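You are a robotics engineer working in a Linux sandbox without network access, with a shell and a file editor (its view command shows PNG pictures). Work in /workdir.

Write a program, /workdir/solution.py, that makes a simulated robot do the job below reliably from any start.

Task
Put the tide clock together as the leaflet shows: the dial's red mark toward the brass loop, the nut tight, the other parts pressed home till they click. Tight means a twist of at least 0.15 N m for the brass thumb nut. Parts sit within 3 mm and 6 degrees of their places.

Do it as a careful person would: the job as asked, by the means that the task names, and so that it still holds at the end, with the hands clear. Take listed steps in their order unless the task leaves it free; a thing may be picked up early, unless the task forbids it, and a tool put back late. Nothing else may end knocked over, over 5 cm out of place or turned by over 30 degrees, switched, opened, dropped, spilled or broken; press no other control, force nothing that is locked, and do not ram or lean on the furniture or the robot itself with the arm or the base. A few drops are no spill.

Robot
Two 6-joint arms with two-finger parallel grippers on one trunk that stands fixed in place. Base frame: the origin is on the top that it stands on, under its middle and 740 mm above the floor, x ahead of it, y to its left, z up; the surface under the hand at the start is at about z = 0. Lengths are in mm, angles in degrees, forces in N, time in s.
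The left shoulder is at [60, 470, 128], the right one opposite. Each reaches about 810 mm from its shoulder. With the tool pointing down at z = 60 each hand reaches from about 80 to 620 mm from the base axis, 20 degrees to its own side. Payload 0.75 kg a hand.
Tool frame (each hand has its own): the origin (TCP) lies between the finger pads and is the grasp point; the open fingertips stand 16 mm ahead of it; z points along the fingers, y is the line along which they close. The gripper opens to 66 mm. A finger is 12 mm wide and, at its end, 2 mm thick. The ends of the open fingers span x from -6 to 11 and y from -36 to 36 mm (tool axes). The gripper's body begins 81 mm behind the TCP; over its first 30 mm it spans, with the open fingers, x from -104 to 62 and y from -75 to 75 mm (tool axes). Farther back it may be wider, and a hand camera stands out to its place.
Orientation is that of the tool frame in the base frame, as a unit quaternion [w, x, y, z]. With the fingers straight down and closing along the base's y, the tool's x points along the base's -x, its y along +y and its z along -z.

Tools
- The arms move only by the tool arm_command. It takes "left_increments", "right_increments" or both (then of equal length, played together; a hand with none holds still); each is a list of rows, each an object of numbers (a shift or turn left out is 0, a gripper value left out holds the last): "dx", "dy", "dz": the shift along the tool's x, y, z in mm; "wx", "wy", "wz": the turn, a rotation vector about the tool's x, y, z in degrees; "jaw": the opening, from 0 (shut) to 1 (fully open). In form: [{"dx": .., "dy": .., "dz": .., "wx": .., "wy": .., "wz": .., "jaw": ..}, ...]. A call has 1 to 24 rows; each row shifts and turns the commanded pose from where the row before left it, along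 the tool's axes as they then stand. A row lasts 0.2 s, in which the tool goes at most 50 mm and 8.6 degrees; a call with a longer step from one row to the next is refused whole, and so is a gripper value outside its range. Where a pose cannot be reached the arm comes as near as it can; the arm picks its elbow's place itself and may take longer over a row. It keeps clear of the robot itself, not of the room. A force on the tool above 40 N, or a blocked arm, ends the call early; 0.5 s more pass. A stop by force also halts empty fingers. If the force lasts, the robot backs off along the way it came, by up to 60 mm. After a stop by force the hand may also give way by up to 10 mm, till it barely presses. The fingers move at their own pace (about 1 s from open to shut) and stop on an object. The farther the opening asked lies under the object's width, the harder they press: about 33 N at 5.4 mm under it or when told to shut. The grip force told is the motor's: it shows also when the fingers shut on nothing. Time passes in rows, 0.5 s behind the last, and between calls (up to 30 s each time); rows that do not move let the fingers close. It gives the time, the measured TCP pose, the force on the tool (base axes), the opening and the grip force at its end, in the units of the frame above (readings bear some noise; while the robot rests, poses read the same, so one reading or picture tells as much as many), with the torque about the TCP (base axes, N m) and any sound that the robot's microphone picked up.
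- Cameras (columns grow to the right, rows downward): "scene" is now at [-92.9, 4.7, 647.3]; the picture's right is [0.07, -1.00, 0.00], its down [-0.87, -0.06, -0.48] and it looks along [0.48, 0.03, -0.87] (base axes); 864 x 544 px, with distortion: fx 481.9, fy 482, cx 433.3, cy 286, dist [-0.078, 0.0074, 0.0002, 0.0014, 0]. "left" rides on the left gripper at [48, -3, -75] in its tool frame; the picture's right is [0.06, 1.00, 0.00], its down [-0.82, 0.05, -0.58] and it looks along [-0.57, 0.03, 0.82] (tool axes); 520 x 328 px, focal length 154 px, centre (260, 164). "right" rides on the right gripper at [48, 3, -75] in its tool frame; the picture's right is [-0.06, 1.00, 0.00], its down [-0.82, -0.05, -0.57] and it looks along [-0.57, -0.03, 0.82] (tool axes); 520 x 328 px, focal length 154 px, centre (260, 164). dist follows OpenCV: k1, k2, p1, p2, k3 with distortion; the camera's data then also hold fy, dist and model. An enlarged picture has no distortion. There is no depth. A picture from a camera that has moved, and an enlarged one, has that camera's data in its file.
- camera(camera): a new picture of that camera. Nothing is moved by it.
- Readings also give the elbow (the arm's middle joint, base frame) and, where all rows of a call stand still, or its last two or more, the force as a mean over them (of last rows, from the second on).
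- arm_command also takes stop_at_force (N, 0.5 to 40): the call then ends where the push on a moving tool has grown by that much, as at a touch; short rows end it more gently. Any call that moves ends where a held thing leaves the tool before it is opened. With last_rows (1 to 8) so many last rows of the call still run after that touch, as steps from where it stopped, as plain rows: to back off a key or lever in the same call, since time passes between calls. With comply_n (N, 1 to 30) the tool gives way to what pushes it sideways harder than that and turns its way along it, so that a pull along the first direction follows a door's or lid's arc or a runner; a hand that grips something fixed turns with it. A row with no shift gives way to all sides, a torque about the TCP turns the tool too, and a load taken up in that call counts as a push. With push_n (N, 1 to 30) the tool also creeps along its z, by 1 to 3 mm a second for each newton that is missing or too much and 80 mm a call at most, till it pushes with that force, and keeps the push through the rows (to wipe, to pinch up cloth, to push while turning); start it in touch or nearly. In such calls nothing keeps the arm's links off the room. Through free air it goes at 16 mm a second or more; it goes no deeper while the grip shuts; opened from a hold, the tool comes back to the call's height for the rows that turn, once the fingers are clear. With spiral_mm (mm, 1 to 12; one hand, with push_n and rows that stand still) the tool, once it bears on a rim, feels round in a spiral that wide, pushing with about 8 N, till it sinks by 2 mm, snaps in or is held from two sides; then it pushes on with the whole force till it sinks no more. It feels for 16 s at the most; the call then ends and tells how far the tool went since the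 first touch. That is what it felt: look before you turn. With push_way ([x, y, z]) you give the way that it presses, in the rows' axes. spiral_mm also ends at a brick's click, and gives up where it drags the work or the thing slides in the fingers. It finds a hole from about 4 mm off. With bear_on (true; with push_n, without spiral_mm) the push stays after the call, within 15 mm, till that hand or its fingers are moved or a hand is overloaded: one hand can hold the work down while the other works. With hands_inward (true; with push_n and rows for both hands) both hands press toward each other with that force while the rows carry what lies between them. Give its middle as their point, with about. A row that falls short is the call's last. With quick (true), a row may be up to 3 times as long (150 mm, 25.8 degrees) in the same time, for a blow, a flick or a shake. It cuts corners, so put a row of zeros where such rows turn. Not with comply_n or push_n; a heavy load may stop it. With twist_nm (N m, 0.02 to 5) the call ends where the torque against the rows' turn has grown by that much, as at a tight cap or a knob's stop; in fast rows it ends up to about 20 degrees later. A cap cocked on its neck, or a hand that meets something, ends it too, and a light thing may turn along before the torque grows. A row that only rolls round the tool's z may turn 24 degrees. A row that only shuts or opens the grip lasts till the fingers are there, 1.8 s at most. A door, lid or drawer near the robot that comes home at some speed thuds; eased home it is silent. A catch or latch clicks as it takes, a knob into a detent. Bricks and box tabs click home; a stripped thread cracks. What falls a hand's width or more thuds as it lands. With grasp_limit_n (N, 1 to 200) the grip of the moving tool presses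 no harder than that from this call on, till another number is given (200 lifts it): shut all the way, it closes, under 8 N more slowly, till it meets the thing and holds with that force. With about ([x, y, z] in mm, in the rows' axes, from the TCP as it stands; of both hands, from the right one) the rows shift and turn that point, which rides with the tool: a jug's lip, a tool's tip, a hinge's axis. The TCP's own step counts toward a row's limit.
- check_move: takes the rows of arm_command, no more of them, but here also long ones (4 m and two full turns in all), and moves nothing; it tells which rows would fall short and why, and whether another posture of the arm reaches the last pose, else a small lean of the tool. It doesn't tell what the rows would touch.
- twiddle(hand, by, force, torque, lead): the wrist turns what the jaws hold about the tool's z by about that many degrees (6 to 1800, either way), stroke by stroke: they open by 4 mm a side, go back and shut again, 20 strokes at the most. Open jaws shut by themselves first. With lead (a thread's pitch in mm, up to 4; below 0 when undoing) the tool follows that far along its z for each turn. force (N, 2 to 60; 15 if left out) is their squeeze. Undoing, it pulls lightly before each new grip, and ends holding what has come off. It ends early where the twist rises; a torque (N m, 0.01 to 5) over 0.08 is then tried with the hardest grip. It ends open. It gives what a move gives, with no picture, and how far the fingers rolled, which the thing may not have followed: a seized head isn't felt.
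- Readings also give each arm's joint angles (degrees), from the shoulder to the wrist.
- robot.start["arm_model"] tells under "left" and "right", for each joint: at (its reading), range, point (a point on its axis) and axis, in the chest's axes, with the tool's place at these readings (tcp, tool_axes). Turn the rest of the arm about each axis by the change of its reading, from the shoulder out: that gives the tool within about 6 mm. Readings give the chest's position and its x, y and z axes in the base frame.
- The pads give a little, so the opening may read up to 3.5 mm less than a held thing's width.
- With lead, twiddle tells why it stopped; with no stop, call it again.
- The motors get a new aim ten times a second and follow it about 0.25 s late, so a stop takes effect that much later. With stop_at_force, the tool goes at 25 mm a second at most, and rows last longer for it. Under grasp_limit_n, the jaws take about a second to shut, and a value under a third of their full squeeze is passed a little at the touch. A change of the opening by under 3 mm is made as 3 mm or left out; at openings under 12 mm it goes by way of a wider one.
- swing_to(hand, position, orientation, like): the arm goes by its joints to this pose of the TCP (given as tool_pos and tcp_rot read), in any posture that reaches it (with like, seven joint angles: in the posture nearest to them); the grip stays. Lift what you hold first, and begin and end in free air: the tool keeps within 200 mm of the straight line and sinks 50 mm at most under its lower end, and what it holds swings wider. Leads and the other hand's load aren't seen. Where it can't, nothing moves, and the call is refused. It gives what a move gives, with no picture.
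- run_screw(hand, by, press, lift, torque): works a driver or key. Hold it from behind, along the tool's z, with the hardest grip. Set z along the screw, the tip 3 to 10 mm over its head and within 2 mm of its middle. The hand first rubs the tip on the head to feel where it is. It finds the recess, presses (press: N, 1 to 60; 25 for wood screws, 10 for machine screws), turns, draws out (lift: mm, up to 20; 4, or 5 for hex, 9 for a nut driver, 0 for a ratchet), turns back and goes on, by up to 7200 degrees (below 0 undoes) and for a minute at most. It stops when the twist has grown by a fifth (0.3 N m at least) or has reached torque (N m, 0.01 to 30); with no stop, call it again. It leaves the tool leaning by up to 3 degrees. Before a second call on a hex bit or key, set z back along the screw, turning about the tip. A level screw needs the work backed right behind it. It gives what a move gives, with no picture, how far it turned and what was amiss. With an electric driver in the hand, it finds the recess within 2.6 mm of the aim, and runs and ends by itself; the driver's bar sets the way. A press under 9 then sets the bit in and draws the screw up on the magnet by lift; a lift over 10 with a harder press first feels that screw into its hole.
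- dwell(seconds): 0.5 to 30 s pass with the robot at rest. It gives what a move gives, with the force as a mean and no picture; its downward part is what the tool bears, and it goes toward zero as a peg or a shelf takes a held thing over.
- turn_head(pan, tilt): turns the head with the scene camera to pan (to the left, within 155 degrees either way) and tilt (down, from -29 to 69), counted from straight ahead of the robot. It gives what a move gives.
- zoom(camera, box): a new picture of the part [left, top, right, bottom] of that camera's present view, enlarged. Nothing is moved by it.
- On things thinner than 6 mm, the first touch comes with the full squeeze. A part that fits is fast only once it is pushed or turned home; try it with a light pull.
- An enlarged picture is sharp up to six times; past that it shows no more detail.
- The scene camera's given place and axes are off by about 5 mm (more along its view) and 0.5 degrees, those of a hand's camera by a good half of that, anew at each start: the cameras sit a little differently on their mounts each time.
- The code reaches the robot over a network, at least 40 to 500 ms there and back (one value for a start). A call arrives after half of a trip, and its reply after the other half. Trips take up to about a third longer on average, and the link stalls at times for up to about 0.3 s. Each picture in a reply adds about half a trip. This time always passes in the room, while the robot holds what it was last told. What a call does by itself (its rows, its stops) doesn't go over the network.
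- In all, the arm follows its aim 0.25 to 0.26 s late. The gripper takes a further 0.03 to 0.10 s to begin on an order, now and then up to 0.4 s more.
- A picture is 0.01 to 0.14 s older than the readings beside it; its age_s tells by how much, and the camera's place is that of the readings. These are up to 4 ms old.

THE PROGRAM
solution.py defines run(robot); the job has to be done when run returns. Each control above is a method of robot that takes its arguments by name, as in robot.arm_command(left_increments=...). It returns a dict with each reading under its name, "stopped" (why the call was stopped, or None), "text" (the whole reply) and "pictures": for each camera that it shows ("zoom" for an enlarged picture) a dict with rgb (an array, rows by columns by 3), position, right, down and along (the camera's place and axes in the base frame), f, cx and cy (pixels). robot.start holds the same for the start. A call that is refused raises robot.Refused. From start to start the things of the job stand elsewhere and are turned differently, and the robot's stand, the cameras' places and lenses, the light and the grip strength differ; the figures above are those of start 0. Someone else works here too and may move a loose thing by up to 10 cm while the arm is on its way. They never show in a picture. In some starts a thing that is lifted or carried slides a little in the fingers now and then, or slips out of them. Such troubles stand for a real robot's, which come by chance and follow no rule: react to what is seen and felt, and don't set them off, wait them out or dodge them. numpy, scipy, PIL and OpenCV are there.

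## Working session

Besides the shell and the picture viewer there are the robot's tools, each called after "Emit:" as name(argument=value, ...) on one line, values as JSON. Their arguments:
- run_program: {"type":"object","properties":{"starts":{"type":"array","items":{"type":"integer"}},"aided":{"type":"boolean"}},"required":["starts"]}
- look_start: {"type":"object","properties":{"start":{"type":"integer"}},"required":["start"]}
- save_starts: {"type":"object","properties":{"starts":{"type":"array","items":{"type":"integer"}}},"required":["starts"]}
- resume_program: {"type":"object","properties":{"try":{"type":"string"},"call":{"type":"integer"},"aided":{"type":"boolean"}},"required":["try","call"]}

Start 0 reads:
time_s: 0.0
left_tool_pos: [323.0, 143.6, 248.1]
left_tcp_rot: [-0.007, 0.002, 1.0, 0.009]
left_force: [-0.3, -0.2, 0.2]
left_ft_torque: [0.0, 0.04, -0.01]
left_grip_width: 66.0
left_grasp_force: 0.0
left_joint angles: [51.2, 13.3, 0.0, 68.8, 0.0, 99.2, 50.9]
left_elbow: [139.2, 370.9, 406.1]
right_tool_pos: [333.5, -111.2, 215.5]
right_tcp_rot: [-0.006, -0.005, 1.0, -0.008]
right_force: [0.0, 0.1, -0.3]
right_ft_torque: [-0.05, -0.01, -0.01]
right_grip_width: 66.0
right_grasp_force: 0.1
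right_joint angles: [52.6, 19.4, 0.0, 66.0, 0.1, 95.7, 52.0]
right_elbow: [155.1, -346.1, 391.1]
chest position: [-0.1, 0.0, 128.0]
chest axes: [[1.0, 0.0004, 0.0], [-0.0004, 1.0, 0.0], [0.0, 0.0, 1.0]]
head pan, tilt: [4.1, 61.0]
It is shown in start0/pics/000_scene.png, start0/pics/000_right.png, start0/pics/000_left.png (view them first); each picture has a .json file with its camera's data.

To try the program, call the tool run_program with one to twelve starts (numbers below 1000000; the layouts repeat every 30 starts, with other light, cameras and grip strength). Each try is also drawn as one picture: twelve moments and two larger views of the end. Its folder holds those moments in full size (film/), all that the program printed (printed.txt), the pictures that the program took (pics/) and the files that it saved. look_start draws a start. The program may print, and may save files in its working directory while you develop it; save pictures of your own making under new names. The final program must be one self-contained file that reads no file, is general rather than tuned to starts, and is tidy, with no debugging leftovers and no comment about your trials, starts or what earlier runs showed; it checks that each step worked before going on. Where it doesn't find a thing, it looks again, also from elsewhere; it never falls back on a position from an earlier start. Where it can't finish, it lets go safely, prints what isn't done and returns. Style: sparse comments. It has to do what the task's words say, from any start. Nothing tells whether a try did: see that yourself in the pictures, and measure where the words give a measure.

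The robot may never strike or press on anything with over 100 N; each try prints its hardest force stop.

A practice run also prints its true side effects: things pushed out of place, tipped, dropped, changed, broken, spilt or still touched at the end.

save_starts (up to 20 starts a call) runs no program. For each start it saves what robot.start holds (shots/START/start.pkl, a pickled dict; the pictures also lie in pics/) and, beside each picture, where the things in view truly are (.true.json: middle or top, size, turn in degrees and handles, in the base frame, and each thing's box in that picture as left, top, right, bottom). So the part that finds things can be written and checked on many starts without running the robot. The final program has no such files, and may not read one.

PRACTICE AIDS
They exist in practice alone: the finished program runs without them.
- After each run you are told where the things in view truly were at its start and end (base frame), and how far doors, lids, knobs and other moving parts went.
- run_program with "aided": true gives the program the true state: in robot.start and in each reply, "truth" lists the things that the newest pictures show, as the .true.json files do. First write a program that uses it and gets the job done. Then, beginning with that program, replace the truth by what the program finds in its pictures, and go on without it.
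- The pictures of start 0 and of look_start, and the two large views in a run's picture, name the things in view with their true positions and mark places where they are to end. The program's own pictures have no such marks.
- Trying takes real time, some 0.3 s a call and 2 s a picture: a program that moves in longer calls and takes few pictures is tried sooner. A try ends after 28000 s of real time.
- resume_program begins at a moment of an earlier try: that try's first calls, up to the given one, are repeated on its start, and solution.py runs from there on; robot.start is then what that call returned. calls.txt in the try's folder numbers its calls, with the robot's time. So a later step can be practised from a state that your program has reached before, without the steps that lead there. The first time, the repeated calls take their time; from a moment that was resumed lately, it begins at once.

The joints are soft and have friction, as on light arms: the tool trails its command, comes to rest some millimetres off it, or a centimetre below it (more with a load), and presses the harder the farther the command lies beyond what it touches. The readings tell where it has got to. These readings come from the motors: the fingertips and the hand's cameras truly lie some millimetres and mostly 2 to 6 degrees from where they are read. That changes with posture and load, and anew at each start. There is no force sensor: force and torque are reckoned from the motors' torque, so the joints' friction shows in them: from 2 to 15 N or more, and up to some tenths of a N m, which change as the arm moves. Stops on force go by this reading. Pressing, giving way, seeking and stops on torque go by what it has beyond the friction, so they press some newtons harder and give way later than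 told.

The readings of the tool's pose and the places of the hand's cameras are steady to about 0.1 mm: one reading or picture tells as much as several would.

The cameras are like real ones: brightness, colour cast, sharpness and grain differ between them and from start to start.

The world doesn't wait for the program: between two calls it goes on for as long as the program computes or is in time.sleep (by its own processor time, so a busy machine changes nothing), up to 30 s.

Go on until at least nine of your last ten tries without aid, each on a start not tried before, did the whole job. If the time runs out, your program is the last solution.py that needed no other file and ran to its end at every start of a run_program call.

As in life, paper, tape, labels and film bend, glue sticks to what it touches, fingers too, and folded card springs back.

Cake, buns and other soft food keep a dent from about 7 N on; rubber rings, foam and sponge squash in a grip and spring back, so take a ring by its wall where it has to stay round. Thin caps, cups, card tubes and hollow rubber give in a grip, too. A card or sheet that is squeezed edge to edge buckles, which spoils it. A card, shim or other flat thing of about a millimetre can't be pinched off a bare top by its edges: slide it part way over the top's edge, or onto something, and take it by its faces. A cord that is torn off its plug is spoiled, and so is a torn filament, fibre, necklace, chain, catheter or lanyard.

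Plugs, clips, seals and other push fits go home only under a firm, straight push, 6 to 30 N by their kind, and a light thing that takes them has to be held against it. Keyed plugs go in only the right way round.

```bash
cd /workdir; ls -laR . | head -60; cat start0/pics/*.json; nproc; free -g; python3 -V; python3 -c "import cv2, scipy, numpy; print(cv2.__version__, scipy.__version__, numpy.__version__)"
```

```text
.:
total 16
drwxr-xr-x  4 agent agent 4096 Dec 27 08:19 .
drwxr-xr-x 22 root  root  4096 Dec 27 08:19 ..
drwxr-xr-x  2 agent agent 4096 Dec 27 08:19 pics
drwxr-xr-x  3 agent agent 4096 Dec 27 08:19 start0

./pics:
total 8
drwxr-xr-x 2 agent agent 4096 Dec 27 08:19 .
drwxr-xr-x 4 agent agent 4096 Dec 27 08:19 ..

./start0:
total 12
drwxr-xr-x 3 agent agent 4096 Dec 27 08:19 .
drwxr-xr-x 4 agent agent 4096 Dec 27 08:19 ..
drwxr-xr-x 2 agent agent 4096 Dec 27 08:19 pics

./start0/pics:
total 1256
drwxr-xr-x 2 agent agent   4096 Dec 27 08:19 .
drwxr-xr-x 3 agent agent   4096 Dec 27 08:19 ..
-rw-r--r-- 1 agent agent    194 Jan  1  1970 000_left.json
-rw-r--r-- 1 agent agent 280175 Jan  1  1970 000_left.png
-rw-r--r-- 1 agent agent    198 Jan  1  1970 000_right.json
-rw-r--r-- 1 agent agent 253494 Jan  1  1970 000_right.png
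-rw-r--r-- 1 agent agent    268 Jan  1  1970 000_scene.json
-rw-r--r-- 1 agent agent 725000 Jan  1  1970 000_scene.png
{"position": [276.4, 139.8, 324.3], "right": [-0.0555, 0.9983, 0.0172], "down": [0.8241, 0.036, 0.5652], "along": [0.5636, 0.0456, -0.8248], "f": 153.5, "cx": 260.0, "cy": 164.0, "age_s": 0.019}{"position": [288.0, -107.0, 291.1], "right": [0.0498, 0.9987, -0.0163], "down": [0.8235, -0.0318, 0.5664], "along": [0.5651, -0.0416, -0.8239], "f": 153.5, "cx": 260.0, "cy": 164.0, "age_s": 0.036}{"position": [-92.9, 4.7, 647.3], "right": [0.0719, -0.9974, 0.0], "down": [-0.8722, -0.0629, -0.485], "along": [0.4837, 0.0349, -0.8745], "f": 481.9, "cx": 433.3, "cy": 286.0, "fy": 482.0, "dist": [-0.078, 0.0074, 0.0002, 0.0014, 0], "model": "radial", "age_s": 0.03}2
               total        used        free      shared  buff/cache   available
Mem:               3           0           3           0           0           3
Swap:              0           0           0
Python 3.13.15
4.12.0 1.16.1 2.3.5
```

View /workdir/start0/pics/000_scene.png

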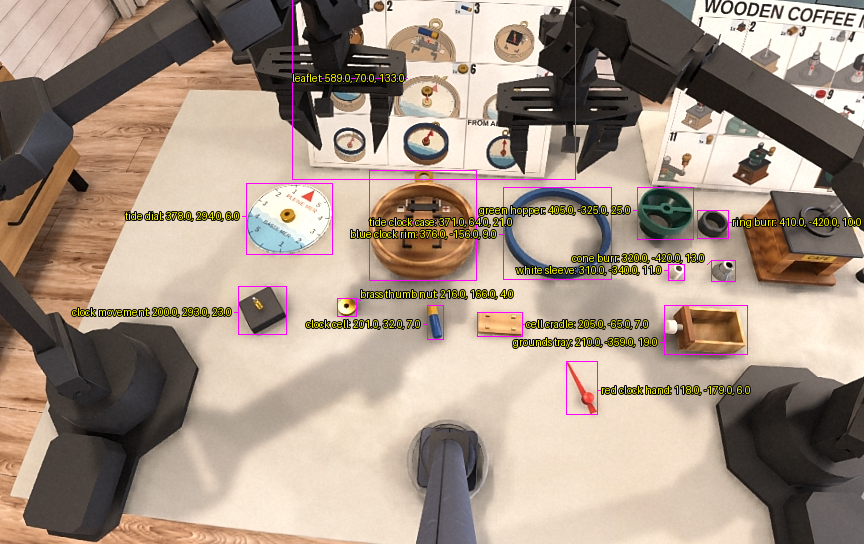

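View /workdir/start0/pics/000_right.png

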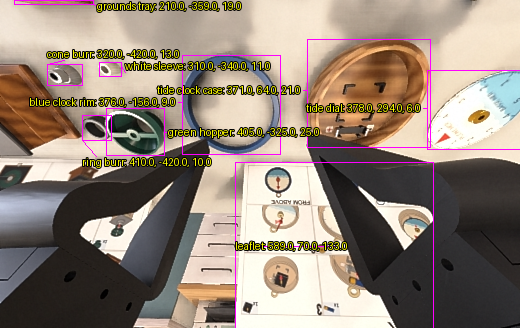

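View /workdir/start0/pics/000_left.png

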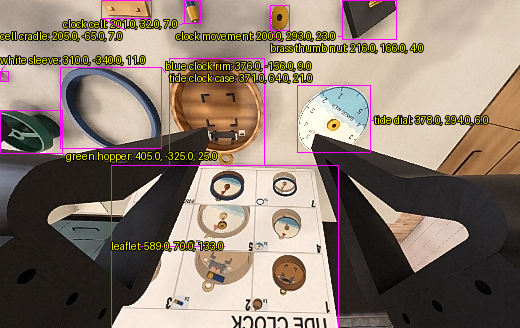

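Emit:
save_starts(starts=[0,1,2,3,4,5,6,7,8,9,10,11,12,13,14,15,16,17,18,19])

```text
shots/0: start.pkl, pics/000_scene.true.json, pics/000_right.true.json, pics/000_left.true.json
shots/1: start.pkl, pics/000_scene.true.json, pics/000_right.true.json, pics/000_left.true.json
shots/2: start.pkl, pics/000_scene.true.json, pics/000_right.true.json, pics/000_left.true.json
shots/3: start.pkl, pics/000_scene.true.json, pics/000_right.true.json, pics/000_left.true.json
shots/4: start.pkl, pics/000_scene.true.json, pics/000_right.true.json, pics/000_left.true.json
shots/5: start.pkl, pics/000_scene.true.json, pics/000_right.true.json, pics/000_left.true.json
shots/6: start.pkl, pics/000_scene.true.json, pics/000_right.true.json, pics/000_left.true.json
shots/7: start.pkl, pics/000_scene.true.json, pics/000_right.true.json, pics/000_left.true.json
shots/8: start.pkl, pics/000_scene.true.json, pics/000_right.true.json, pics/000_left.true.json
shots/9: start.pkl, pics/000_scene.true.json, pics/000_right.true.json, pics/000_left.true.json
shots/10: start.pkl, pics/000_scene.true.json, pics/000_right.true.json, pics/000_left.true.json
shots/11: start.pkl, pics/000_scene.true.json, pics/000_right.true.json, pics/000_left.true.json
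shots/12: start.pkl, pics/000_scene.true.json, pics/000_right.true.json, pics/000_left.true.json
shots/13: start.pkl, pics/000_scene.true.json, pics/000_right.true.json, pics/000_left.true.json
shots/14: start.pkl, pics/000_scene.true.json, pics/000_right.true.json, pics/000_left.true.json
shots/15: start.pkl, pics/000_scene.true.json, pics/000_right.true.json, pics/000_left.true.json
shots/16: start.pkl, pics/000_scene.true.json, pics/000_right.true.json, pics/000_left.true.json
shots/17: start.pkl, pics/000_scene.true.json, pics/000_right.true.json, pics/000_left.true.json
shots/18: start.pkl, pics/000_scene.true.json, pics/000_right.true.json, pics/000_left.true.json
shots/19: start.pkl, pics/000_scene.true.json, pics/000_right.true.json, pics/000_left.true.json
```

Emit:
look_start(start=1)

```text
time_s: 0.0
left_tool_pos: [352.2, 225.2, 216.2]
left_tcp_rot: [-0.008, 0.002, 1.0, 0.007]
left_force: [0.8, 0.4, 0.6]
left_ft_torque: [0.04, 0.01, 0.01]
left_grip_width: 66.1
left_grasp_force: 0.0
left_joint angles: [40.0, 5.0, 0.0, 86.1, 0.0, 90.1, 39.7]
left_elbow: [126.1, 415.0, 422.0]
right_tool_pos: [280.4, -62.9, 264.2]
right_tcp_rot: [-0.005, -0.004, 1.0, -0.009]
right_force: [1.2, 1.0, 1.1]
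right_ft_torque: [0.0, -0.01, -0.04]
right_grip_width: 66.1
right_grasp_force: 0.0
right_joint angles: [61.5, 25.0, 0.0, 47.8, 0.1, 108.5, 61.1]
right_elbow: [146.1, -311.0, 375.0]
chest position: [0.0, 0.0, 128.0]
chest axes: [[1.0, 0.0004, 0.0], [-0.0004, 1.0, 0.0], [0.0, 0.0, 1.0]]
head pan, tilt: [5.8, 55.2]
pictures: runs/002_start1/pics/000_scene.png, runs/002_start1/pics/000_right.png, runs/002_start1/pics/000_left.png
```

```bash
cd /workdir; cat shots/0/pics/000_scene.true.json; echo; python3 -c "
import pickle
d=pickle.load(open('shots/0/start.pkl','rb'))
for k,v in d.items():
    if k=='pictures':
        for c,p in v.items(): print(c,{kk:(vv if kk!='rgb' else vv.shape) for kk,vv in p.items()})
    else: print(k,':',v)
"; ls shots/0/pics runs runs/*
```

```text
{"time_s": 0.0, "things": [{"name": "tide clock case", "centre": [371.0, 64.0, 21.0], "size": [170.0, 200.0, 41.0], "yaw": -87.0, "tilt": 0, "foot_top_z": [0.0, 41.0], "box": [369, 170, 476, 280]}, {"name": "tide dial", "centre": [378.0, 294.0, 6.0], "size": [146.0, 146.0, 12.0], "yaw": -119.0, "tilt": 0, "foot_top_z": [0.0, 12.0], "box": [246, 183, 332, 254]}, {"name": "clock cell", "centre": [201.0, 32.0, 7.0], "size": [50.0, 14.0, 14.0], "yaw": 15.0, "tilt": 0, "foot_top_z": [0.0, 14.0], "box": [427, 305, 443, 339]}, {"name": "clock movement", "centre": [200.0, 293.0, 23.0], "size": [54.0, 54.0, 47.0], "yaw": 37.0, "tilt": 0, "foot_top_z": [0.0, 47.0], "box": [238, 286, 286, 334]}, {"name": "brass thumb nut", "centre": [216.0, 166.0, 4.0], "size": [28.0, 28.0, 8.0], "yaw": -1.0, "tilt": 0, "foot_top_z": [0.0, 8.0], "box": [337, 298, 356, 316]}, {"name": "red clock hand", "centre": [118.0, -179.0, 6.0], "size": [15.0, 78.0, 12.0], "yaw": -65.0, "tilt": 0, "foot_top_z": [0.0, 13.0], "box": [566, 361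, 597, 414]}, {"name": "blue clock rim", "centre": [376.0, -156.0, 9.0], "size": [172.0, 172.0, 18.0], "yaw": -80.0, "tilt": 0, "foot_top_z": [0.0, 18.0], "box": [503, 187, 611, 279]}, {"name": "cell cradle", "centre": [205.0, -65.0, 7.0], "size": [64.0, 32.0, 14.0], "yaw": -90.0, "tilt": 0, "foot_top_z": [0.0, 14.0], "box": [477, 312, 522, 336]}, {"name": "green hopper", "centre": [405.0, -325.0, 25.0], "size": [84.0, 82.0, 49.0], "yaw": -90.0, "tilt": 0, "foot_top_z": [0.0, 49.0], "box": [637, 187, 693, 239]}, {"name": "white sleeve", "centre": [310.0, -340.0, 11.0], "size": [16.0, 16.0, 22.0], "yaw": -90.0, "tilt": 0, "foot_top_z": [0.0, 22.0], "box": [668, 264, 684, 280]}, {"name": "leaflet", "centre": [589.0, 70.0, 133.0], "size": [420.0, 193.0, 265.0], "yaw": -90.0, "tilt": 0, "foot_top_z": [0.0, 265.0], "box": [292, -21, 575, 179]}, {"name": "grounds tray", "centre": [210.0, -359.0, 19.0], "size": [56.0, 106.0, 38.0], "yaw": -180.0, "tilt": 0, "foot_top_z": [0.0, 38.0], "box": [664, 305, 747, 354]}, {"name": "cone burr", "centre": [320.0, -420.0, 13.0], "size": [30.0, 30.0, 26.0], "yaw": -90.0, "tilt": 0, "foot_top_z": [0.0, 26.0], "box": [711, 260, 735, 281]}, {"name": "ring burr", "centre": [410.0, -420.0, 10.0], "size": [44.0, 43.0, 20.0], "yaw": -90.0, "tilt": 0, "foot_top_z": [0.0, 20.0], "box": [697, 210, 728, 238]}]}
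stopped : None
text : time_s: 0.0
left_tool_pos: [323.0, 143.6, 248.1]
left_tcp_rot: [-0.007, 0.002, 1.0, 0.009]
left_force: [-0.3, -0.2, 0.2]
left_ft_torque: [0.0, 0.04, -0.01]
left_grip_width: 66.0
left_grasp_force: 0.0
left_joint angles: [51.2, 13.3, 0.0, 68.8, 0.0, 99.2, 50.9]
left_elbow: [139.2, 370.9, 406.1]
right_tool_pos: [333.5, -111.2, 215.5]
right_tcp_rot: [-0.006, -0.005, 1.0, -0.008]
right_force: [0.0, 0.1, -0.3]
right_ft_torque: [-0.05, -0.01, -0.01]
right_grip_width: 66.0
right_grasp_force: 0.1
right_joint angles: [52.6, 19.4, 0.0, 66.0, 0.1, 95.7, 52.0]
right_elbow: [155.1, -346.1, 391.1]
chest position: [-0.1, 0.0, 128.0]
chest axes: [[1.0, 0.0004, 0.0], [-0.0004, 1.0, 0.0], [0.0, 0.0, 1.0]]
head pan, tilt: [4.1, 61.0]
time_s : 0.0
left_tool_pos : [323.0, 143.6, 248.1]
left_tcp_rot : [-0.007, 0.002, 1.0, 0.009]
left_force : [-0.3, -0.2, 0.2]
left_ft_torque : [0.0, 0.04, -0.01]
left_grip_width : 66.0
left_grasp_force : 0.0
left_joint angles : [51.2, 13.3, 0.0, 68.8, 0.0, 99.2, 50.9]
left_elbow : [139.2, 370.9, 406.1]
right_tool_pos : [333.5, -111.2, 215.5]
right_tcp_rot : [-0.006, -0.005, 1.0, -0.008]
right_force : [0.0, 0.1, -0.3]
right_ft_torque : [-0.05, -0.01, -0.01]
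right_grip_width : 66.0
right_grasp_force : 0.1
right_joint angles : [52.6, 19.4, 0.0, 66.0, 0.1, 95.7, 52.0]
right_elbow : [155.1, -346.1, 391.1]
chest position : [-0.1, 0.0, 128.0]
chest axes : [[1.0, 0.0004, 0.0], [-0.0004, 1.0, 0.0], [0.0, 0.0, 1.0]]
head pan, tilt : [4.1, 61.0]
scene {'position': array([-92.9,   4.7, 647.3]), 'right': array([ 0.0719, -0.9974,  0.    ]), 'down': array([-0.8722, -0.0629, -0.485 ]), 'along': array([ 0.4837,  0.0349, -0.8745]), 'f': 481.9, 'cx': 433.3, 'cy': 286.0, 'fy': 482.0, 'dist': array([-0.078 ,  0.0074,  0.0002,  0.0014,  0.    ]), 'model': 'radial', 'age_s': 0.03, 'rgb': (544, 864, 3)}
right {'position': array([ 288. , -107. ,  291.1]), 'right': array([ 0.0498,  0.9987, -0.0163]), 'down': array([ 0.8235, -0.0318,  0.5664]), 'along': array([ 0.5651, -0.0416, -0.8239]), 'f': 153.5, 'cx': 260.0, 'cy': 164.0, 'age_s': 0.036, 'rgb': (328, 520, 3)}
left {'position': array([276.4, 139.8, 324.3]), 'right': array([-0.0555,  0.9983,  0.0172]), 'down': array([0.8241, 0.036 , 0.5652]), 'along': array([ 0.5636,  0.0456, -0.8248]), 'f': 153.5, 'cx': 260.0, 'cy': 164.0, 'age_s': 0.019, 'rgb': (328, 520, 3)}
arm_model : {'left': {'at': [51.18, 13.26, 0.0, 68.83, 0.02, 99.21, 50.89], 'range': [[-175.0, 175.0], [-104.0, 70.0], [0.0, 0.0], [2.0, 178.0], [-175.0, 175.0], [-105.0, 126.0], [-175.0, 175.0]], 'point': [[60.0, 470.0, -48.0], [60.0, 470.0, 0.0], [60.0, 470.0, 0.0], [139.5, 371.2, 278.4], [263.7, 216.9, 305.9], [325.8, 139.7, 319.7], [324.2, 141.6, 214.9]], 'axis': [[0.0, 0.0, -1.0], [0.7791, 0.6269, 0.0], [0.0, 0.0, 0.0], [0.7791, 0.6269, 0.0], [-0.621, 0.7717, -0.1376], [0.7791, 0.6269, -0.0004], [0.0146, -0.0175, 0.9997]], 'slides': [False, False, False, False, False, False, False], 'tcp': [322.9, 143.2, 120.0], 'tool_axes': [[-0.9999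, 0.0042, 0.0138], [0.0044, 0.9998, 0.0174], [-0.0138, 0.0175, -0.9998]]}, 'right': {'at': [52.65, 19.4, 0.0, 66.0, 0.07, 95.73, 52.04], 'range': [[-175.0, 175.0], [-104.0, 70.0], [0.0, 0.0], [2.0, 178.0], [-175.0, 175.0], [-105.0, 126.0], [-175.0, 175.0]], 'point': [[60.0, -470.0, -48.0], [60.0, -470.0, 0.0], [60.0, -470.0, 0.0], [154.5, -346.1, 263.2], [275.5, -187.7, 279.3], [336.0, -108.4, 287.3], [334.6, -110.0, 182.6]], 'axis': [[0.0, 0.0, 1.0], [-0.7949, 0.6067, 0.0], [0.0, 0.0, 0.0], [-0.7949, 0.6067, 0.0], [0.6048, 0.7924, 0.0802], [-0.795, 0.6066, 0.0012], [-0.0129, -0.015, -0.9998]], 'slides': [False, False, False, False, False, False, False], 'tcp': [333.5, -111.4, 87.6], 'tool_axes': [[-0.9999, -0.0097, 0.0123], [-0.0099, 0.9998, -0.0149], [-0.0121, -0.015, -0.9998]]}}
runs:
002_start1

runs/002_start1:
pics

shots/0/pics:
000_left.json
000_left.png
000_left.true.json
000_right.json
000_right.png
000_right.true.json
000_scene.json
000_scene.png
000_scene.true.json
```

View /workdir/runs/002_start1/pics/000_scene.png

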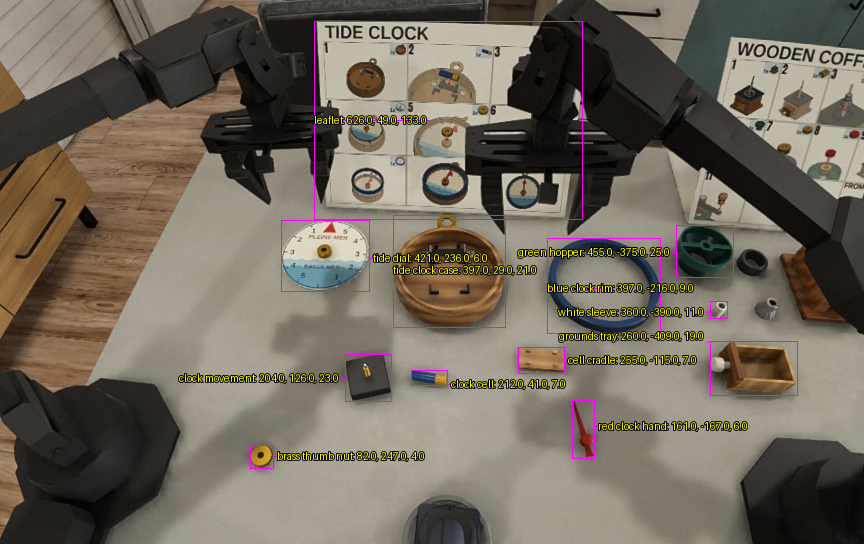

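```bash
cd /workdir; cat > solution.py <<'EOF'
import numpy as np
from PIL import Image
def run(robot):
    r = robot.arm_command(left_increments=[dict(dy=25, dx=8)]*8, right_increments=[dict(dy=-35, dx=8)]*8)
    print(r['text']); print(r.keys(), r['pictures'].keys())
    r = robot.turn_head(pan=3, tilt=45)
    print(r['text']); print(r['pictures'].keys())
    r = robot.camera(camera='scene'); print(r['text'])
    p = r['pictures']['scene']
    def proj(P):
        d=np.array(P)-p['position']; z=d@p['along']
        return p['cx']+p['f']*(d@p['right'])/z, p['cy']+p['f']*(d@p['down'])/z
    T = {t['name']:t for t in r['truth']} if isinstance(r['truth'],list) else r['truth']
    print(T)
    l,t,rr,b = T['leaflet']['box']
    r = robot.zoom(camera='scene', box=[l,t,rr,b]); print(r['text'])
    print({k:(v if k!='rgb' else v.shape) for k,v in r['pictures']['zoom'].items()})
    w=(rr-l)/3; h=(b-t)/3
    for i in range(3):
        for j in range(3):
            robot.zoom(camera='scene', box=[int(l+j*w-10),int(t+i*h-5),int(l+(j+1)*w+10),int(t+(i+1)*h+15)])
    for n in ['tide clock case','tide dial','clock cell','clock movement','brass thumb nut','red clock hand','blue clock rim','cell cradle']:
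        if n in T:
            l,t,rr,b = T[n]['box']
            robot.zoom(camera='scene', box=[l-10,t-10,rr+10,min(b+10,544)])
EOF
```

```text
(no output)
```

Emit:
run_program(starts=[0], aided=true)

```text
start 0: the program crashed; ended at 4 s after 3 calls; force stops 0; side effects: none; picture: runs/003_start0/film.png
truly, at the start (base frame, mm): tide clock case middle [371.0, 64.0, 21.0], turned -87.0 degrees; tide dial middle [378.0, 294.0, 6.0], turned -119.0 degrees; clock cell middle [201.0, 32.0, 7.0], turned 15.0 degrees; clock movement middle [200.0, 293.0, 23.0], turned 37.0 degrees; brass thumb nut middle [216.0, 166.0, 4.0], turned -1.0 degrees; red clock hand middle [118.0, -179.0, 6.0], turned -65.0 degrees; blue clock rim middle [376.0, -156.0, 9.0], turned -80.0 degrees; cell cradle middle [205.0, -65.0, 7.0], turned -90.0 degrees; green hopper middle [405.0, -325.0, 25.0], turned -90.0 degrees; white sleeve middle [310.0, -340.0, 11.0], turned -90.0 degrees; leaflet middle [589.0, 70.0, 133.0], turned -90.0 degrees; grounds tray middle [210.0, -359.0, 19.0], turned -180.0 degrees; cone burr middle [320.0, -420.0, 13.0], turned -90.0 degrees; ring burr middle [410.0, -420.0, 10.0], turned -90.0 degrees
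truly, at the end (base frame, mm): tide clock case middle [371.0, 64.0, 21.0], turned -87.0 degrees; tide dial middle [378.0, 294.0, 6.0], turned -119.0 degrees; clock cell middle [201.0, 32.0, 7.0], turned 15.0 degrees; clock movement middle [200.0, 293.0, 23.0], turned 37.0 degrees; brass thumb nut middle [216.0, 166.0, 4.0], turned -1.0 degrees; red clock hand middle [118.0, -179.0, 6.0], turned -65.0 degrees; blue clock rim middle [376.0, -156.0, 9.0], turned -80.0 degrees; cone burr middle [320.0, -420.0, 13.0], turned -90.0 degrees; white sleeve middle [310.0, -340.0, 11.0], turned -90.0 degrees; grounds tray middle [210.0, -359.0, 19.0], turned -180.0 degrees; green hopper middle [405.0, -325.0, 25.0], turned -90.0 degrees; table mill box middle [370.0, -540.0, 95.0], turned -90.0 degrees; ring burr middle [410.0, -420.0, 10.0], turned -90.0 degrees; leaflet middle [589.0, -540.0, 133.0], turned -90.0 degrees; black crank middle [330.0, -703.0, 11.0], turned -90.0 degrees; cell cradle middle [205.0, -65.0, 7.0], turned -90.0 degrees
 'centre': [201.0, 32.0, 7.0], 'size': [50.0, 14.0, 14.0], 'yaw': 15.0, 'tilt': 0, 'foot_top_z': [0.0, 14.0]}, 'clock movement': {'name': 'clock movement', 'centre': [200.0, 293.0, 23.0], 'size': [54.0, 54.0, 47.0], 'yaw': 37.0, 'tilt': 0, 'foot_top_z': [0.0, 47.0]}, 'brass thumb nut': {'name': 'brass thumb nut', 'centre': [216.0, 166.0, 4.0], 'size': [28.0, 28.0, 8.0], 'yaw': -1.0, 'tilt': 0, 'foot_top_z': [0.0, 8.0]}, 'red clock hand': {'name': 'red clock hand', 'centre': [118.0, -179.0, 6.0], 'size': [15.0, 78.0, 12.0], 'yaw': -65.0, 'tilt': 0, 'foot_top_z': [0.0, 13.0]}, 'blue clock rim': {'name': 'blue clock rim', 'centre': [376.0, -156.0, 9.0], 'size': [172.0, 172.0, 18.0], 'yaw': -80.0, 'tilt': 0, 'foot_top_z': [0.0, 18.0]}, 'cone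 burr': {'name': 'cone burr', 'centre': [320.0, -420.0, 13.0], 'size': [30.0, 30.0, 26.0], 'yaw': -90.0, 'tilt': 0, 'foot_top_z': [0.0, 26.0]}, 'white sleeve': {'name': 'white sleeve', 'centre': [310.0, -340.0, 11.0], 'size': [16.0, 16.0, 22.0], 'yaw': -90.0, 'tilt': 0, 'foot_top_z': [0.0, 22.0]}, 'grounds tray': {'name': 'grounds tray', 'centre': [210.0, -359.0, 19.0], 'size': [56.0, 106.0, 38.0], 'yaw': -180.0, 'tilt': 0, 'foot_top_z': [0.0, 38.0]}, 'green hopper': {'name': 'green hopper', 'centre': [405.0, -325.0, 25.0], 'size': [84.0, 82.0, 49.0], 'yaw': -90.0, 'tilt': 0, 'foot_top_z': [0.0, 49.0]}, 'table mill box': {'name': 'table mill box', 'centre': [370.0, -540.0, 95.0], 'size': [128.0, 128.0, 190.0], 'yaw': -90.0, 'tilt': 0, 'foot_top_z': [0.0, 190.0]}, 'ring burr': {'name': 'ring burr', 'centre': [410.0, -420.0, 10.0], 'size': [44.0, 43.0, 20.0], 'yaw': -90.0, 'tilt': 0, 'foot_top_z': [0.0, 20.0]}, 'leaflet': {'name': 'leaflet', 'centre': [589.0, -540.0, 133.0], 'size': [420.0, 193.0, 265.0], 'yaw': -90.0, 'tilt': 0, 'foot_top_z': [0.0, 265.0]}, 'black crank': {'name': 'black crank', 'centre': [330.0, -703.0, 11.0], 'size': [98.0, 22.0, 22.0], 'yaw': -90.0, 'tilt': 0, 'foot_top_z': [0.0, 22.0]}, 'cell cradle': {'name': 'cell cradle', 'centre': [205.0, -65.0, 7.0], 'size': [64.0, 32.0, 14.0], 'yaw': -90.0, 'tilt': 0, 'foot_top_z': [0.0, 14.0]}}
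Traceback (most recent call last):
  File "solution.py", line 15, in run
    l,t,rr,b = T['leaflet']['box']
               ~~~~~~~~~~~~^^^^^^^
KeyError: 'box'
```

```bash
cd /workdir; ls -R runs/003_start0; head -c 5000 runs/003_start0/printed.txt; cat runs/003_start0/calls.txt
```

```text
runs/003_start0:
calls.txt
film
film.png
pics
printed.txt
solution.py

runs/003_start0/film:
00_0s.png
01_0s.png
02_0s.png
03_4s.png
04_4s.png
05_4s.png
06_4s.png
07_4s.png
08_4s.png
09_4s.png
10_4s.png
11_4s.png

runs/003_start0/pics:
000_left.json
000_left.png
000_right.json
000_right.png
000_scene.json
000_scene.png
003_scene.json
003_scene.png
time_s: 2.2
left_tool_pos: [261.0, 340.7, 251.8]
left_tcp_rot: [-0.005, 0.002, 1.0, 0.003]
left_force: [2.0, -1.8, 1.8]
left_ft_torque: [-0.07, -0.07, 0.05]
left_grip_width: 66.0
left_grasp_force: 0.0
left_joint angles: [32.8, -22.1, 0.0, 107.6, 0.1, 95.2, 32.5]
left_elbow: [12.0, 500.9, 428.1]
right_tool_pos: [276.0, -389.7, 223.6]
right_tcp_rot: [-0.003, -0.003, 1.0, -0.001]
right_force: [1.6, 1.2, 0.6]
right_ft_torque: [0.0, 0.0, -0.04]
right_grip_width: 66.0
right_grasp_force: 0.1
right_joint angles: [20.4, -24.1, 0.0, 114.6, 0.1, 89.9, 20.0]
right_elbow: [-4.1, -493.9, 426.1]
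left joints allow a turn about the tool's z of: [200.0, -140.0]
right joints allow a turn about the tool's z of: [150.0, -190.0]
chest position: [-0.1, 0.0, 128.0]
chest axes: [[1.0, 0.0, 0.0], [0.0, 1.0, 0.0], [0.0, 0.0, 1.0]]
head pan, tilt: [4.1, 61.0]
dict_keys(['stopped', 'text', 'time_s', 'left_tool_pos', 'left_tcp_rot', 'left_force', 'left_ft_torque', 'left_grip_width', 'left_grasp_force', 'left_joint angles', 'left_elbow', 'right_tool_pos', 'right_tcp_rot', 'right_force', 'right_ft_torque', 'right_grip_width', 'right_grasp_force', 'right_joint angles', 'right_elbow', "left joints allow a turn about the tool's z of", "right joints allow a turn about the tool's z of", 'chest position', 'chest axes', 'head pan, tilt', 'truth', 'pictures']) dict_keys([])
time_s: 3.6
left_tool_pos: [260.5, 341.0, 251.5]
left_tcp_rot: [-0.005, 0.003, 1.0, 0.003]
left_force: [2.0, -1.2, 0.9]
left_ft_torque: [-0.04, -0.06, 0.06]
left_grip_width: 66.0
left_grasp_force: 0.1
left_joint angles: [32.8, -22.1, 0.0, 107.8, 0.1, 95.2, 32.5]
left_elbow: [10.7, 501.0, 428.1]
right_tool_pos: [275.5, -389.9, 223.1]
right_tcp_rot: [-0.004, -0.004, 1.0, -0.001]
right_force: [1.1, 0.6, 1.7]
right_ft_torque: [0.01, -0.02, -0.08]
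right_grip_width: 66.0
right_grasp_force: 0.1
right_joint angles: [20.4, -24.1, 0.0, 114.8, 0.1, 89.9, 19.9]
right_elbow: [-4.1, -493.9, 426.1]
chest position: [-0.1, 0.0, 128.0]
chest axes: [[1.0, 0.0, 0.0], [0.0, 1.0, 0.0], [0.0, 0.0, 1.0]]
head pan, tilt: [3.0, 45.0]
dict_keys([])
taken
{'tide clock case': {'name': 'tide clock case', 'centre': [371.0, 64.0, 21.0], 'size': [170.0, 200.0, 41.0], 'yaw': -87.0, 'tilt': 0, 'foot_top_z': [0.0, 41.0]}, 'tide dial': {'name': 'tide dial', 'centre': [378.0, 294.0, 6.0], 'size': [146.0, 146.0, 12.0], 'yaw': -119.0, 'tilt': 0, 'foot_top_z': [0.0, 12.0]}, 'clock cell': {'name': 'clock cell', 'centre': [201.0, 32.0, 7.0], 'size': [50.0, 14.0, 14.0], 'yaw': 15.0, 'tilt': 0, 'foot_top_z': [0.0, 14.0]}, 'clock movement': {'name': 'clock movement', 'centre': [200.0, 293.0, 23.0], 'size': [54.0, 54.0, 47.0], 'yaw': 37.0, 'tilt': 0, 'foot_top_z': [0.0, 47.0]}, 'brass thumb nut': {'name': 'brass thumb nut', 'centre': [216.0, 166.0, 4.0], 'size': [28.0, 28.0, 8.0], 'yaw': -1.0, 'tilt': 0, 'foot_top_z': [0.0, 8.0]}, 'red clock hand': {'name': 'red clock hand', 'centre': [118.0, -179.0, 6.0], 'size': [15.0, 78.0, 12.0], 'yaw': -65.0, 'tilt': 0, 'foot_top_z': [0.0, 13.0]}, 'blue clock rim': {'name': 'blue clock rim', 'centre': [376.0, -156.0, 9.0], 'size': [172.0, 172.0, 18.0], 'yaw': -80.0, 'tilt': 0, 'foot_top_z': [0.0, 18.0]}, 'cone burr': {'name': 'cone burr', 'centre': [320.0, -420.0, 13.0], 'size': [30.0, 30.0, 26.0], 'yaw': -90.0, 'tilt': 0, 'foot_top_z': [0.0, 26.0]}, 'white sleeve': {'name': 'white sleeve', 'centre': [310.0, -340.0, 11.0], 'size': [16.0, 16.0, 22.0], 'yaw': -90.0, 'tilt': 0, 'foot_top_z': [0.0, 22.0]}, 'grounds tray': {'name': 'grounds tray', 'centre': [210.0, -359.0, 19.0], 'size': [56.0, 106.0, 38.0], 'yaw': -180.0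, 'tilt': 0, 'foot_top_z': [0.0, 38.0]}, 'green hopper': {'name': 'green hopper', 'centre': [405.0, -325.0, 25.0], 'size': [84.0, 82.0, 49.0], 'yaw': -90.0, 'tilt': 0, 'foot_top_z': [0.0, 49.0]}, 'table mill box': {'name': 'table mill box', 'centre': [370.0, -540.0, 95.0], 'size': [128.0, 128.0, 190.0], 'yaw': -90.0, 'tilt': 0, 'foot_top_z': [0.0, 190.0]}, 'ring burr': {'name': 'ring burr', 'centre': [410.0, -420.0, 10.0], 'size': [44.0, 43.0, 20.0], 'yaw': -90.0, 'tilt': 0, 'foot_top_z': [0.0, 20.0]}, 'leaflet': {'name': 'leaflet', 'centre': [589.0, -540.0, 133.0], 'size': [420.0, 193.0, 265.0], 'yaw': -90.0, 'tilt': 0, 'foot_top_z': [0.0, 265.0]}, 'black crank': {'name': 'black crank', 'centre': [330.0, -703.0, 11.0], 'size': [98.0, 22.0, 22.0], 'yaw': -90.0, 'tilt': 0, 'foot_top_z': [0.0, 22.0]}, 'cell cradle': {'name': 'cell cradle', 'centre': [205.0, -65.0, 7.0], 'size': [64.0, 32.0, 14.0], 'yaw': -90.0, 'tilt': 0, 'foot_top_z': [0.0, 14.0]}}
Traceback (most recent call last):
  File "solution.py", line 15, in run
    l,t,rr,b = T['leaflet']['box']
               ~~~~~~~~~~~~^^^^^^^
KeyError: 'box'
1 2.2 s arm_command
2 3.6 s turn_head
3 3.8 s camera
```

```bash
cd /workdir; cat > solution.py <<'EOF'
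import numpy as np
from PIL import Image
def run(robot):
    r = robot.arm_command(left_increments=[dict(dy=25, dx=8)]*8, right_increments=[dict(dy=-35, dx=8)]*8)
    r = robot.turn_head(pan=3, tilt=48)
    r = robot.camera(camera='scene'); print(r['text'])
    p = r['pictures']['scene']
    def proj(P):
        d=np.array(P)-p['position']; z=d@p['along']
        return p['cx']+p['f']*(d@p['right'])/z, p['cy']+p['f']*(d@p['down'])/z
    T = {}
    for t in r['truth']:
        T.setdefault(t['name'], t)
    l,t = proj([685,290,265]); rr,_ = proj([685,-150,265]); _,b = proj([492,70,0])
    l,t,rr,b=[int(v) for v in (l,t,rr,b)]
    r = robot.zoom(camera='scene', box=[l,t,rr,b]); print(r['text'])
    print({k:(v if k!='rgb' else v.shape) for k,v in r['pictures']['zoom'].items()})
    w=(rr-l)/3; h=(b-t)/3
    for i in range(3):
        for j in range(3):
            robot.zoom(camera='scene', box=[int(l+j*w-10),int(t+i*h-5),int(l+(j+1)*w+10),int(t+(i+1)*h+15)])
    for n in ['tide clock case','tide dial','clock cell','clock movement','brass thumb nut','red clock hand','blue clock rim','cell cradle']:
        if n in T:
            u,v = proj(T[n]['centre']); s=max(T[n]['size'])*0.4+12
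            r=robot.zoom(camera='scene', box=[int(u-s),int(v-s),int(u+s),int(min(v+s,544))])
            print(n,{k:(v if k!='rgb' else v.shape) for k,v in r['pictures']['zoom'].items()})
EOF
```

```text
(no output)
```

Emit:
run_program(starts=[0], aided=true)

```text
start 0: the program ran to its end; ended at 10 s after 21 calls; force stops 0; side effects: none; picture: runs/004_start0/film.png
truly, at the start (base frame, mm): tide clock case middle [371.0, 64.0, 21.0], turned -87.0 degrees; tide dial middle [378.0, 294.0, 6.0], turned -119.0 degrees; clock cell middle [201.0, 32.0, 7.0], turned 15.0 degrees; clock movement middle [200.0, 293.0, 23.0], turned 37.0 degrees; brass thumb nut middle [216.0, 166.0, 4.0], turned -1.0 degrees; red clock hand middle [118.0, -179.0, 6.0], turned -65.0 degrees; blue clock rim middle [376.0, -156.0, 9.0], turned -80.0 degrees; cell cradle middle [205.0, -65.0, 7.0], turned -90.0 degrees; green hopper middle [405.0, -325.0, 25.0], turned -90.0 degrees; white sleeve middle [310.0, -340.0, 11.0], turned -90.0 degrees; leaflet middle [589.0, 70.0, 133.0], turned -90.0 degrees; grounds tray middle [210.0, -359.0, 19.0], turned -180.0 degrees; cone burr middle [320.0, -420.0, 13.0], turned -90.0 degrees; ring burr middle [410.0, -420.0, 10.0], turned -90.0 degrees
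truly, at the end (base frame, mm): tide clock case middle [371.0, 64.0, 21.0], turned -87.0 degrees; tide dial middle [378.0, 294.0, 6.0], turned -119.0 degrees; clock cell middle [201.0, 32.0, 7.0], turned 15.0 degrees; clock movement middle [200.0, 293.0, 23.0], turned 37.0 degrees; brass thumb nut middle [216.0, 166.0, 4.0], turned -1.0 degrees; red clock hand middle [118.0, -179.0, 6.0], turned -65.0 degrees; blue clock rim middle [376.0, -156.0, 9.0], turned -80.0 degrees; cone burr middle [320.0, -420.0, 13.0], turned -90.0 degrees; white sleeve middle [310.0, -340.0, 11.0], turned -90.0 degrees; grounds tray middle [210.0, -359.0, 19.0], turned -180.0 degrees; green hopper middle [405.0, -325.0, 25.0], turned -90.0 degrees; table mill box middle [370.0, -540.0, 95.0], turned -90.0 degrees; ring burr middle [410.0, -420.0, 10.0], turned -90.0 degrees; leaflet middle [589.0, -540.0, 133.0], turned -90.0 degrees; black crank middle [330.0, -703.0, 11.0], turned -90.0 degrees; cell cradle middle [205.0, -65.0, 7.0], turned -90.0 degrees
taken
2.75 times; it has an f, cx and cy of its own
{'position': array([-79. ,   4.1, 664.1]), 'right': array([ 0.051 , -0.9987,  0.    ]), 'down': array([-0.743 , -0.0379, -0.6682]), 'along': array([ 0.6673,  0.0341, -0.744 ]), 'f': 1325.4, 'cx': 476.1, 'cy': 519.1, 'age_s': 0.048, 'rgb': (544, 864, 3)}
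tide clock case {'position': array([-79. ,   4.1, 664.1]), 'right': array([ 0.051 , -0.9987,  0.    ]), 'down': array([-0.743 , -0.0379, -0.6682]), 'along': array([ 0.6673,  0.0341, -0.744 ]), 'f': 1408.4, 'cx': 501.5, 'cy': 102.9, 'age_s': 0.026, 'rgb': (544, 864, 3)}
tide dial {'position': array([-79. ,   4.1, 664.1]), 'right': array([ 0.051 , -0.9987,  0.    ]), 'down': array([-0.743 , -0.0379, -0.6682]), 'along': array([ 0.6673,  0.0341, -0.744 ]), 'f': 1827.1, 'cx': 1049.8, 'cy': 65.8, 'age_s': 0.023, 'rgb': (544, 864, 3)}
clock cell {'position': array([-79. ,   4.1, 664.1]), 'right': array([ 0.051 , -0.9987,  0.    ]), 'down': array([-0.743 , -0.0379, -0.6682]), 'along': array([ 0.6673,  0.0341, -0.744 ]), 'f': 3980.1, 'cx': 519.2, 'cy': -1088.1, 'age_s': 0.033, 'rgb': (544, 864, 3)}
clock movement {'position': array([-79. ,   4.1, 664.1]), 'right': array([ 0.051 , -0.9987,  0.    ]), 'down': array([-0.743 , -0.0379, -0.6682]), 'along': array([ 0.6673,  0.0341, -0.744 ]), 'f': 3628.2, 'cx': 1952.1, 'cy': -885.8, 'age_s': 0.019, 'rgb': (544, 864, 3)}
brass thumb nut {'position': array([-79. ,   4.1, 664.1]), 'right': array([ 0.051 , -0.9987,  0.    ]), 'down': array([-0.743 , -0.0379, -0.6682]), 'along': array([ 0.6673,  0.0341, -0.744 ]), 'f': 5365.5, 'cx': 1586.9, 'cy': -1413.5, 'age_s': 0.016, 'rgb': (544, 864, 3)}
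red clock hand {'position': array([-79. ,   4.1, 664.1]), 'right': array([ 0.051 , -0.9987,  0.    ]), 'down': array([-0.743 , -0.0379, -0.6682]), 'along': array([ 0.6673,  0.0341, -0.744 ]), 'f': 3632.9, 'cx': -734.7, 'cy': -1469.9, 'age_s': 0.026, 'rgb': (544, 864, 3)}
blue clock rim {'position': array([-79. ,   4.1, 664.1]), 'right': array([ 0.051 , -0.9987,  0.    ]), 'down': array([-0.743 , -0.0379, -0.6682]), 'along': array([ 0.6673,  0.0341, -0.744 ]), 'f': 1599.8, 'cx': 55.3, 'cy': 53.6, 'age_s': 0.045, 'rgb': (544, 864, 3)}
cell cradle {'position': array([-79. ,   4.1, 664.1]), 'right': array([ 0.051 , -0.9987,  0.    ]), 'down': array([-0.743 , -0.0379, -0.6682]), 'along': array([ 0.6673,  0.0341, -0.744 ]), 'f': 3333.4, 'cx': 16.9, 'cy': -876.2, 'age_s': 0.042, 'rgb': (544, 864, 3)}
```

```bash
cd /workdir; ls runs/004_start0/pics; cat > mont.py <<'EOF'
import sys
from PIL import Image
def mont(files, out, cols, w=None):
    ims=[Image.open(f).convert('RGB') for f in files]
    W,H=ims[0].size
    if w: H=int(H*w/W); W=w
    rows=(len(ims)+cols-1)//cols
    o=Image.new('RGB',(W*cols,H*rows))
    for i,im in enumerate(ims):
        s=min(W/im.size[0],H/im.size[1])
        o.paste(im.resize((int(im.size[0]*s),int(im.size[1]*s)),Image.LANCZOS),((i%cols)*W,(i//cols)*H))
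    o.save(out)
if __name__=='__main__':
    mont(sys.argv[4:], sys.argv[1], int(sys.argv[2]), int(sys.argv[3]))
EOF
mkdir -p v; cd runs/004_start0/pics; python3 ../../../mont.py /workdir/v/a.png 2 864 005_*.png 006_*.png 007_*.png 008_*.png;  python3 ../../../mont.py /workdir/v/b.png 2 864 009_*.png 010_*.png 011_*.png 012_*.png
```

```text
000_left.json
000_left.png
000_right.json
000_right.png
000_scene.json
000_scene.png
003_scene.json
003_scene.png
004_zoom.json
004_zoom.png
005_zoom.json
005_zoom.png
006_zoom.json
006_zoom.png
007_zoom.json
007_zoom.png
008_zoom.json
008_zoom.png
009_zoom.json
009_zoom.png
010_zoom.json
010_zoom.png
011_zoom.json
011_zoom.png
012_zoom.json
012_zoom.png
013_zoom.json
013_zoom.png
014_zoom.json
014_zoom.png
015_zoom.json
015_zoom.png
016_zoom.json
016_zoom.png
017_zoom.json
017_zoom.png
018_zoom.json
018_zoom.png
019_zoom.json
019_zoom.png
021_zoom.json
021_zoom.png
022_zoom.json
022_zoom.png
```

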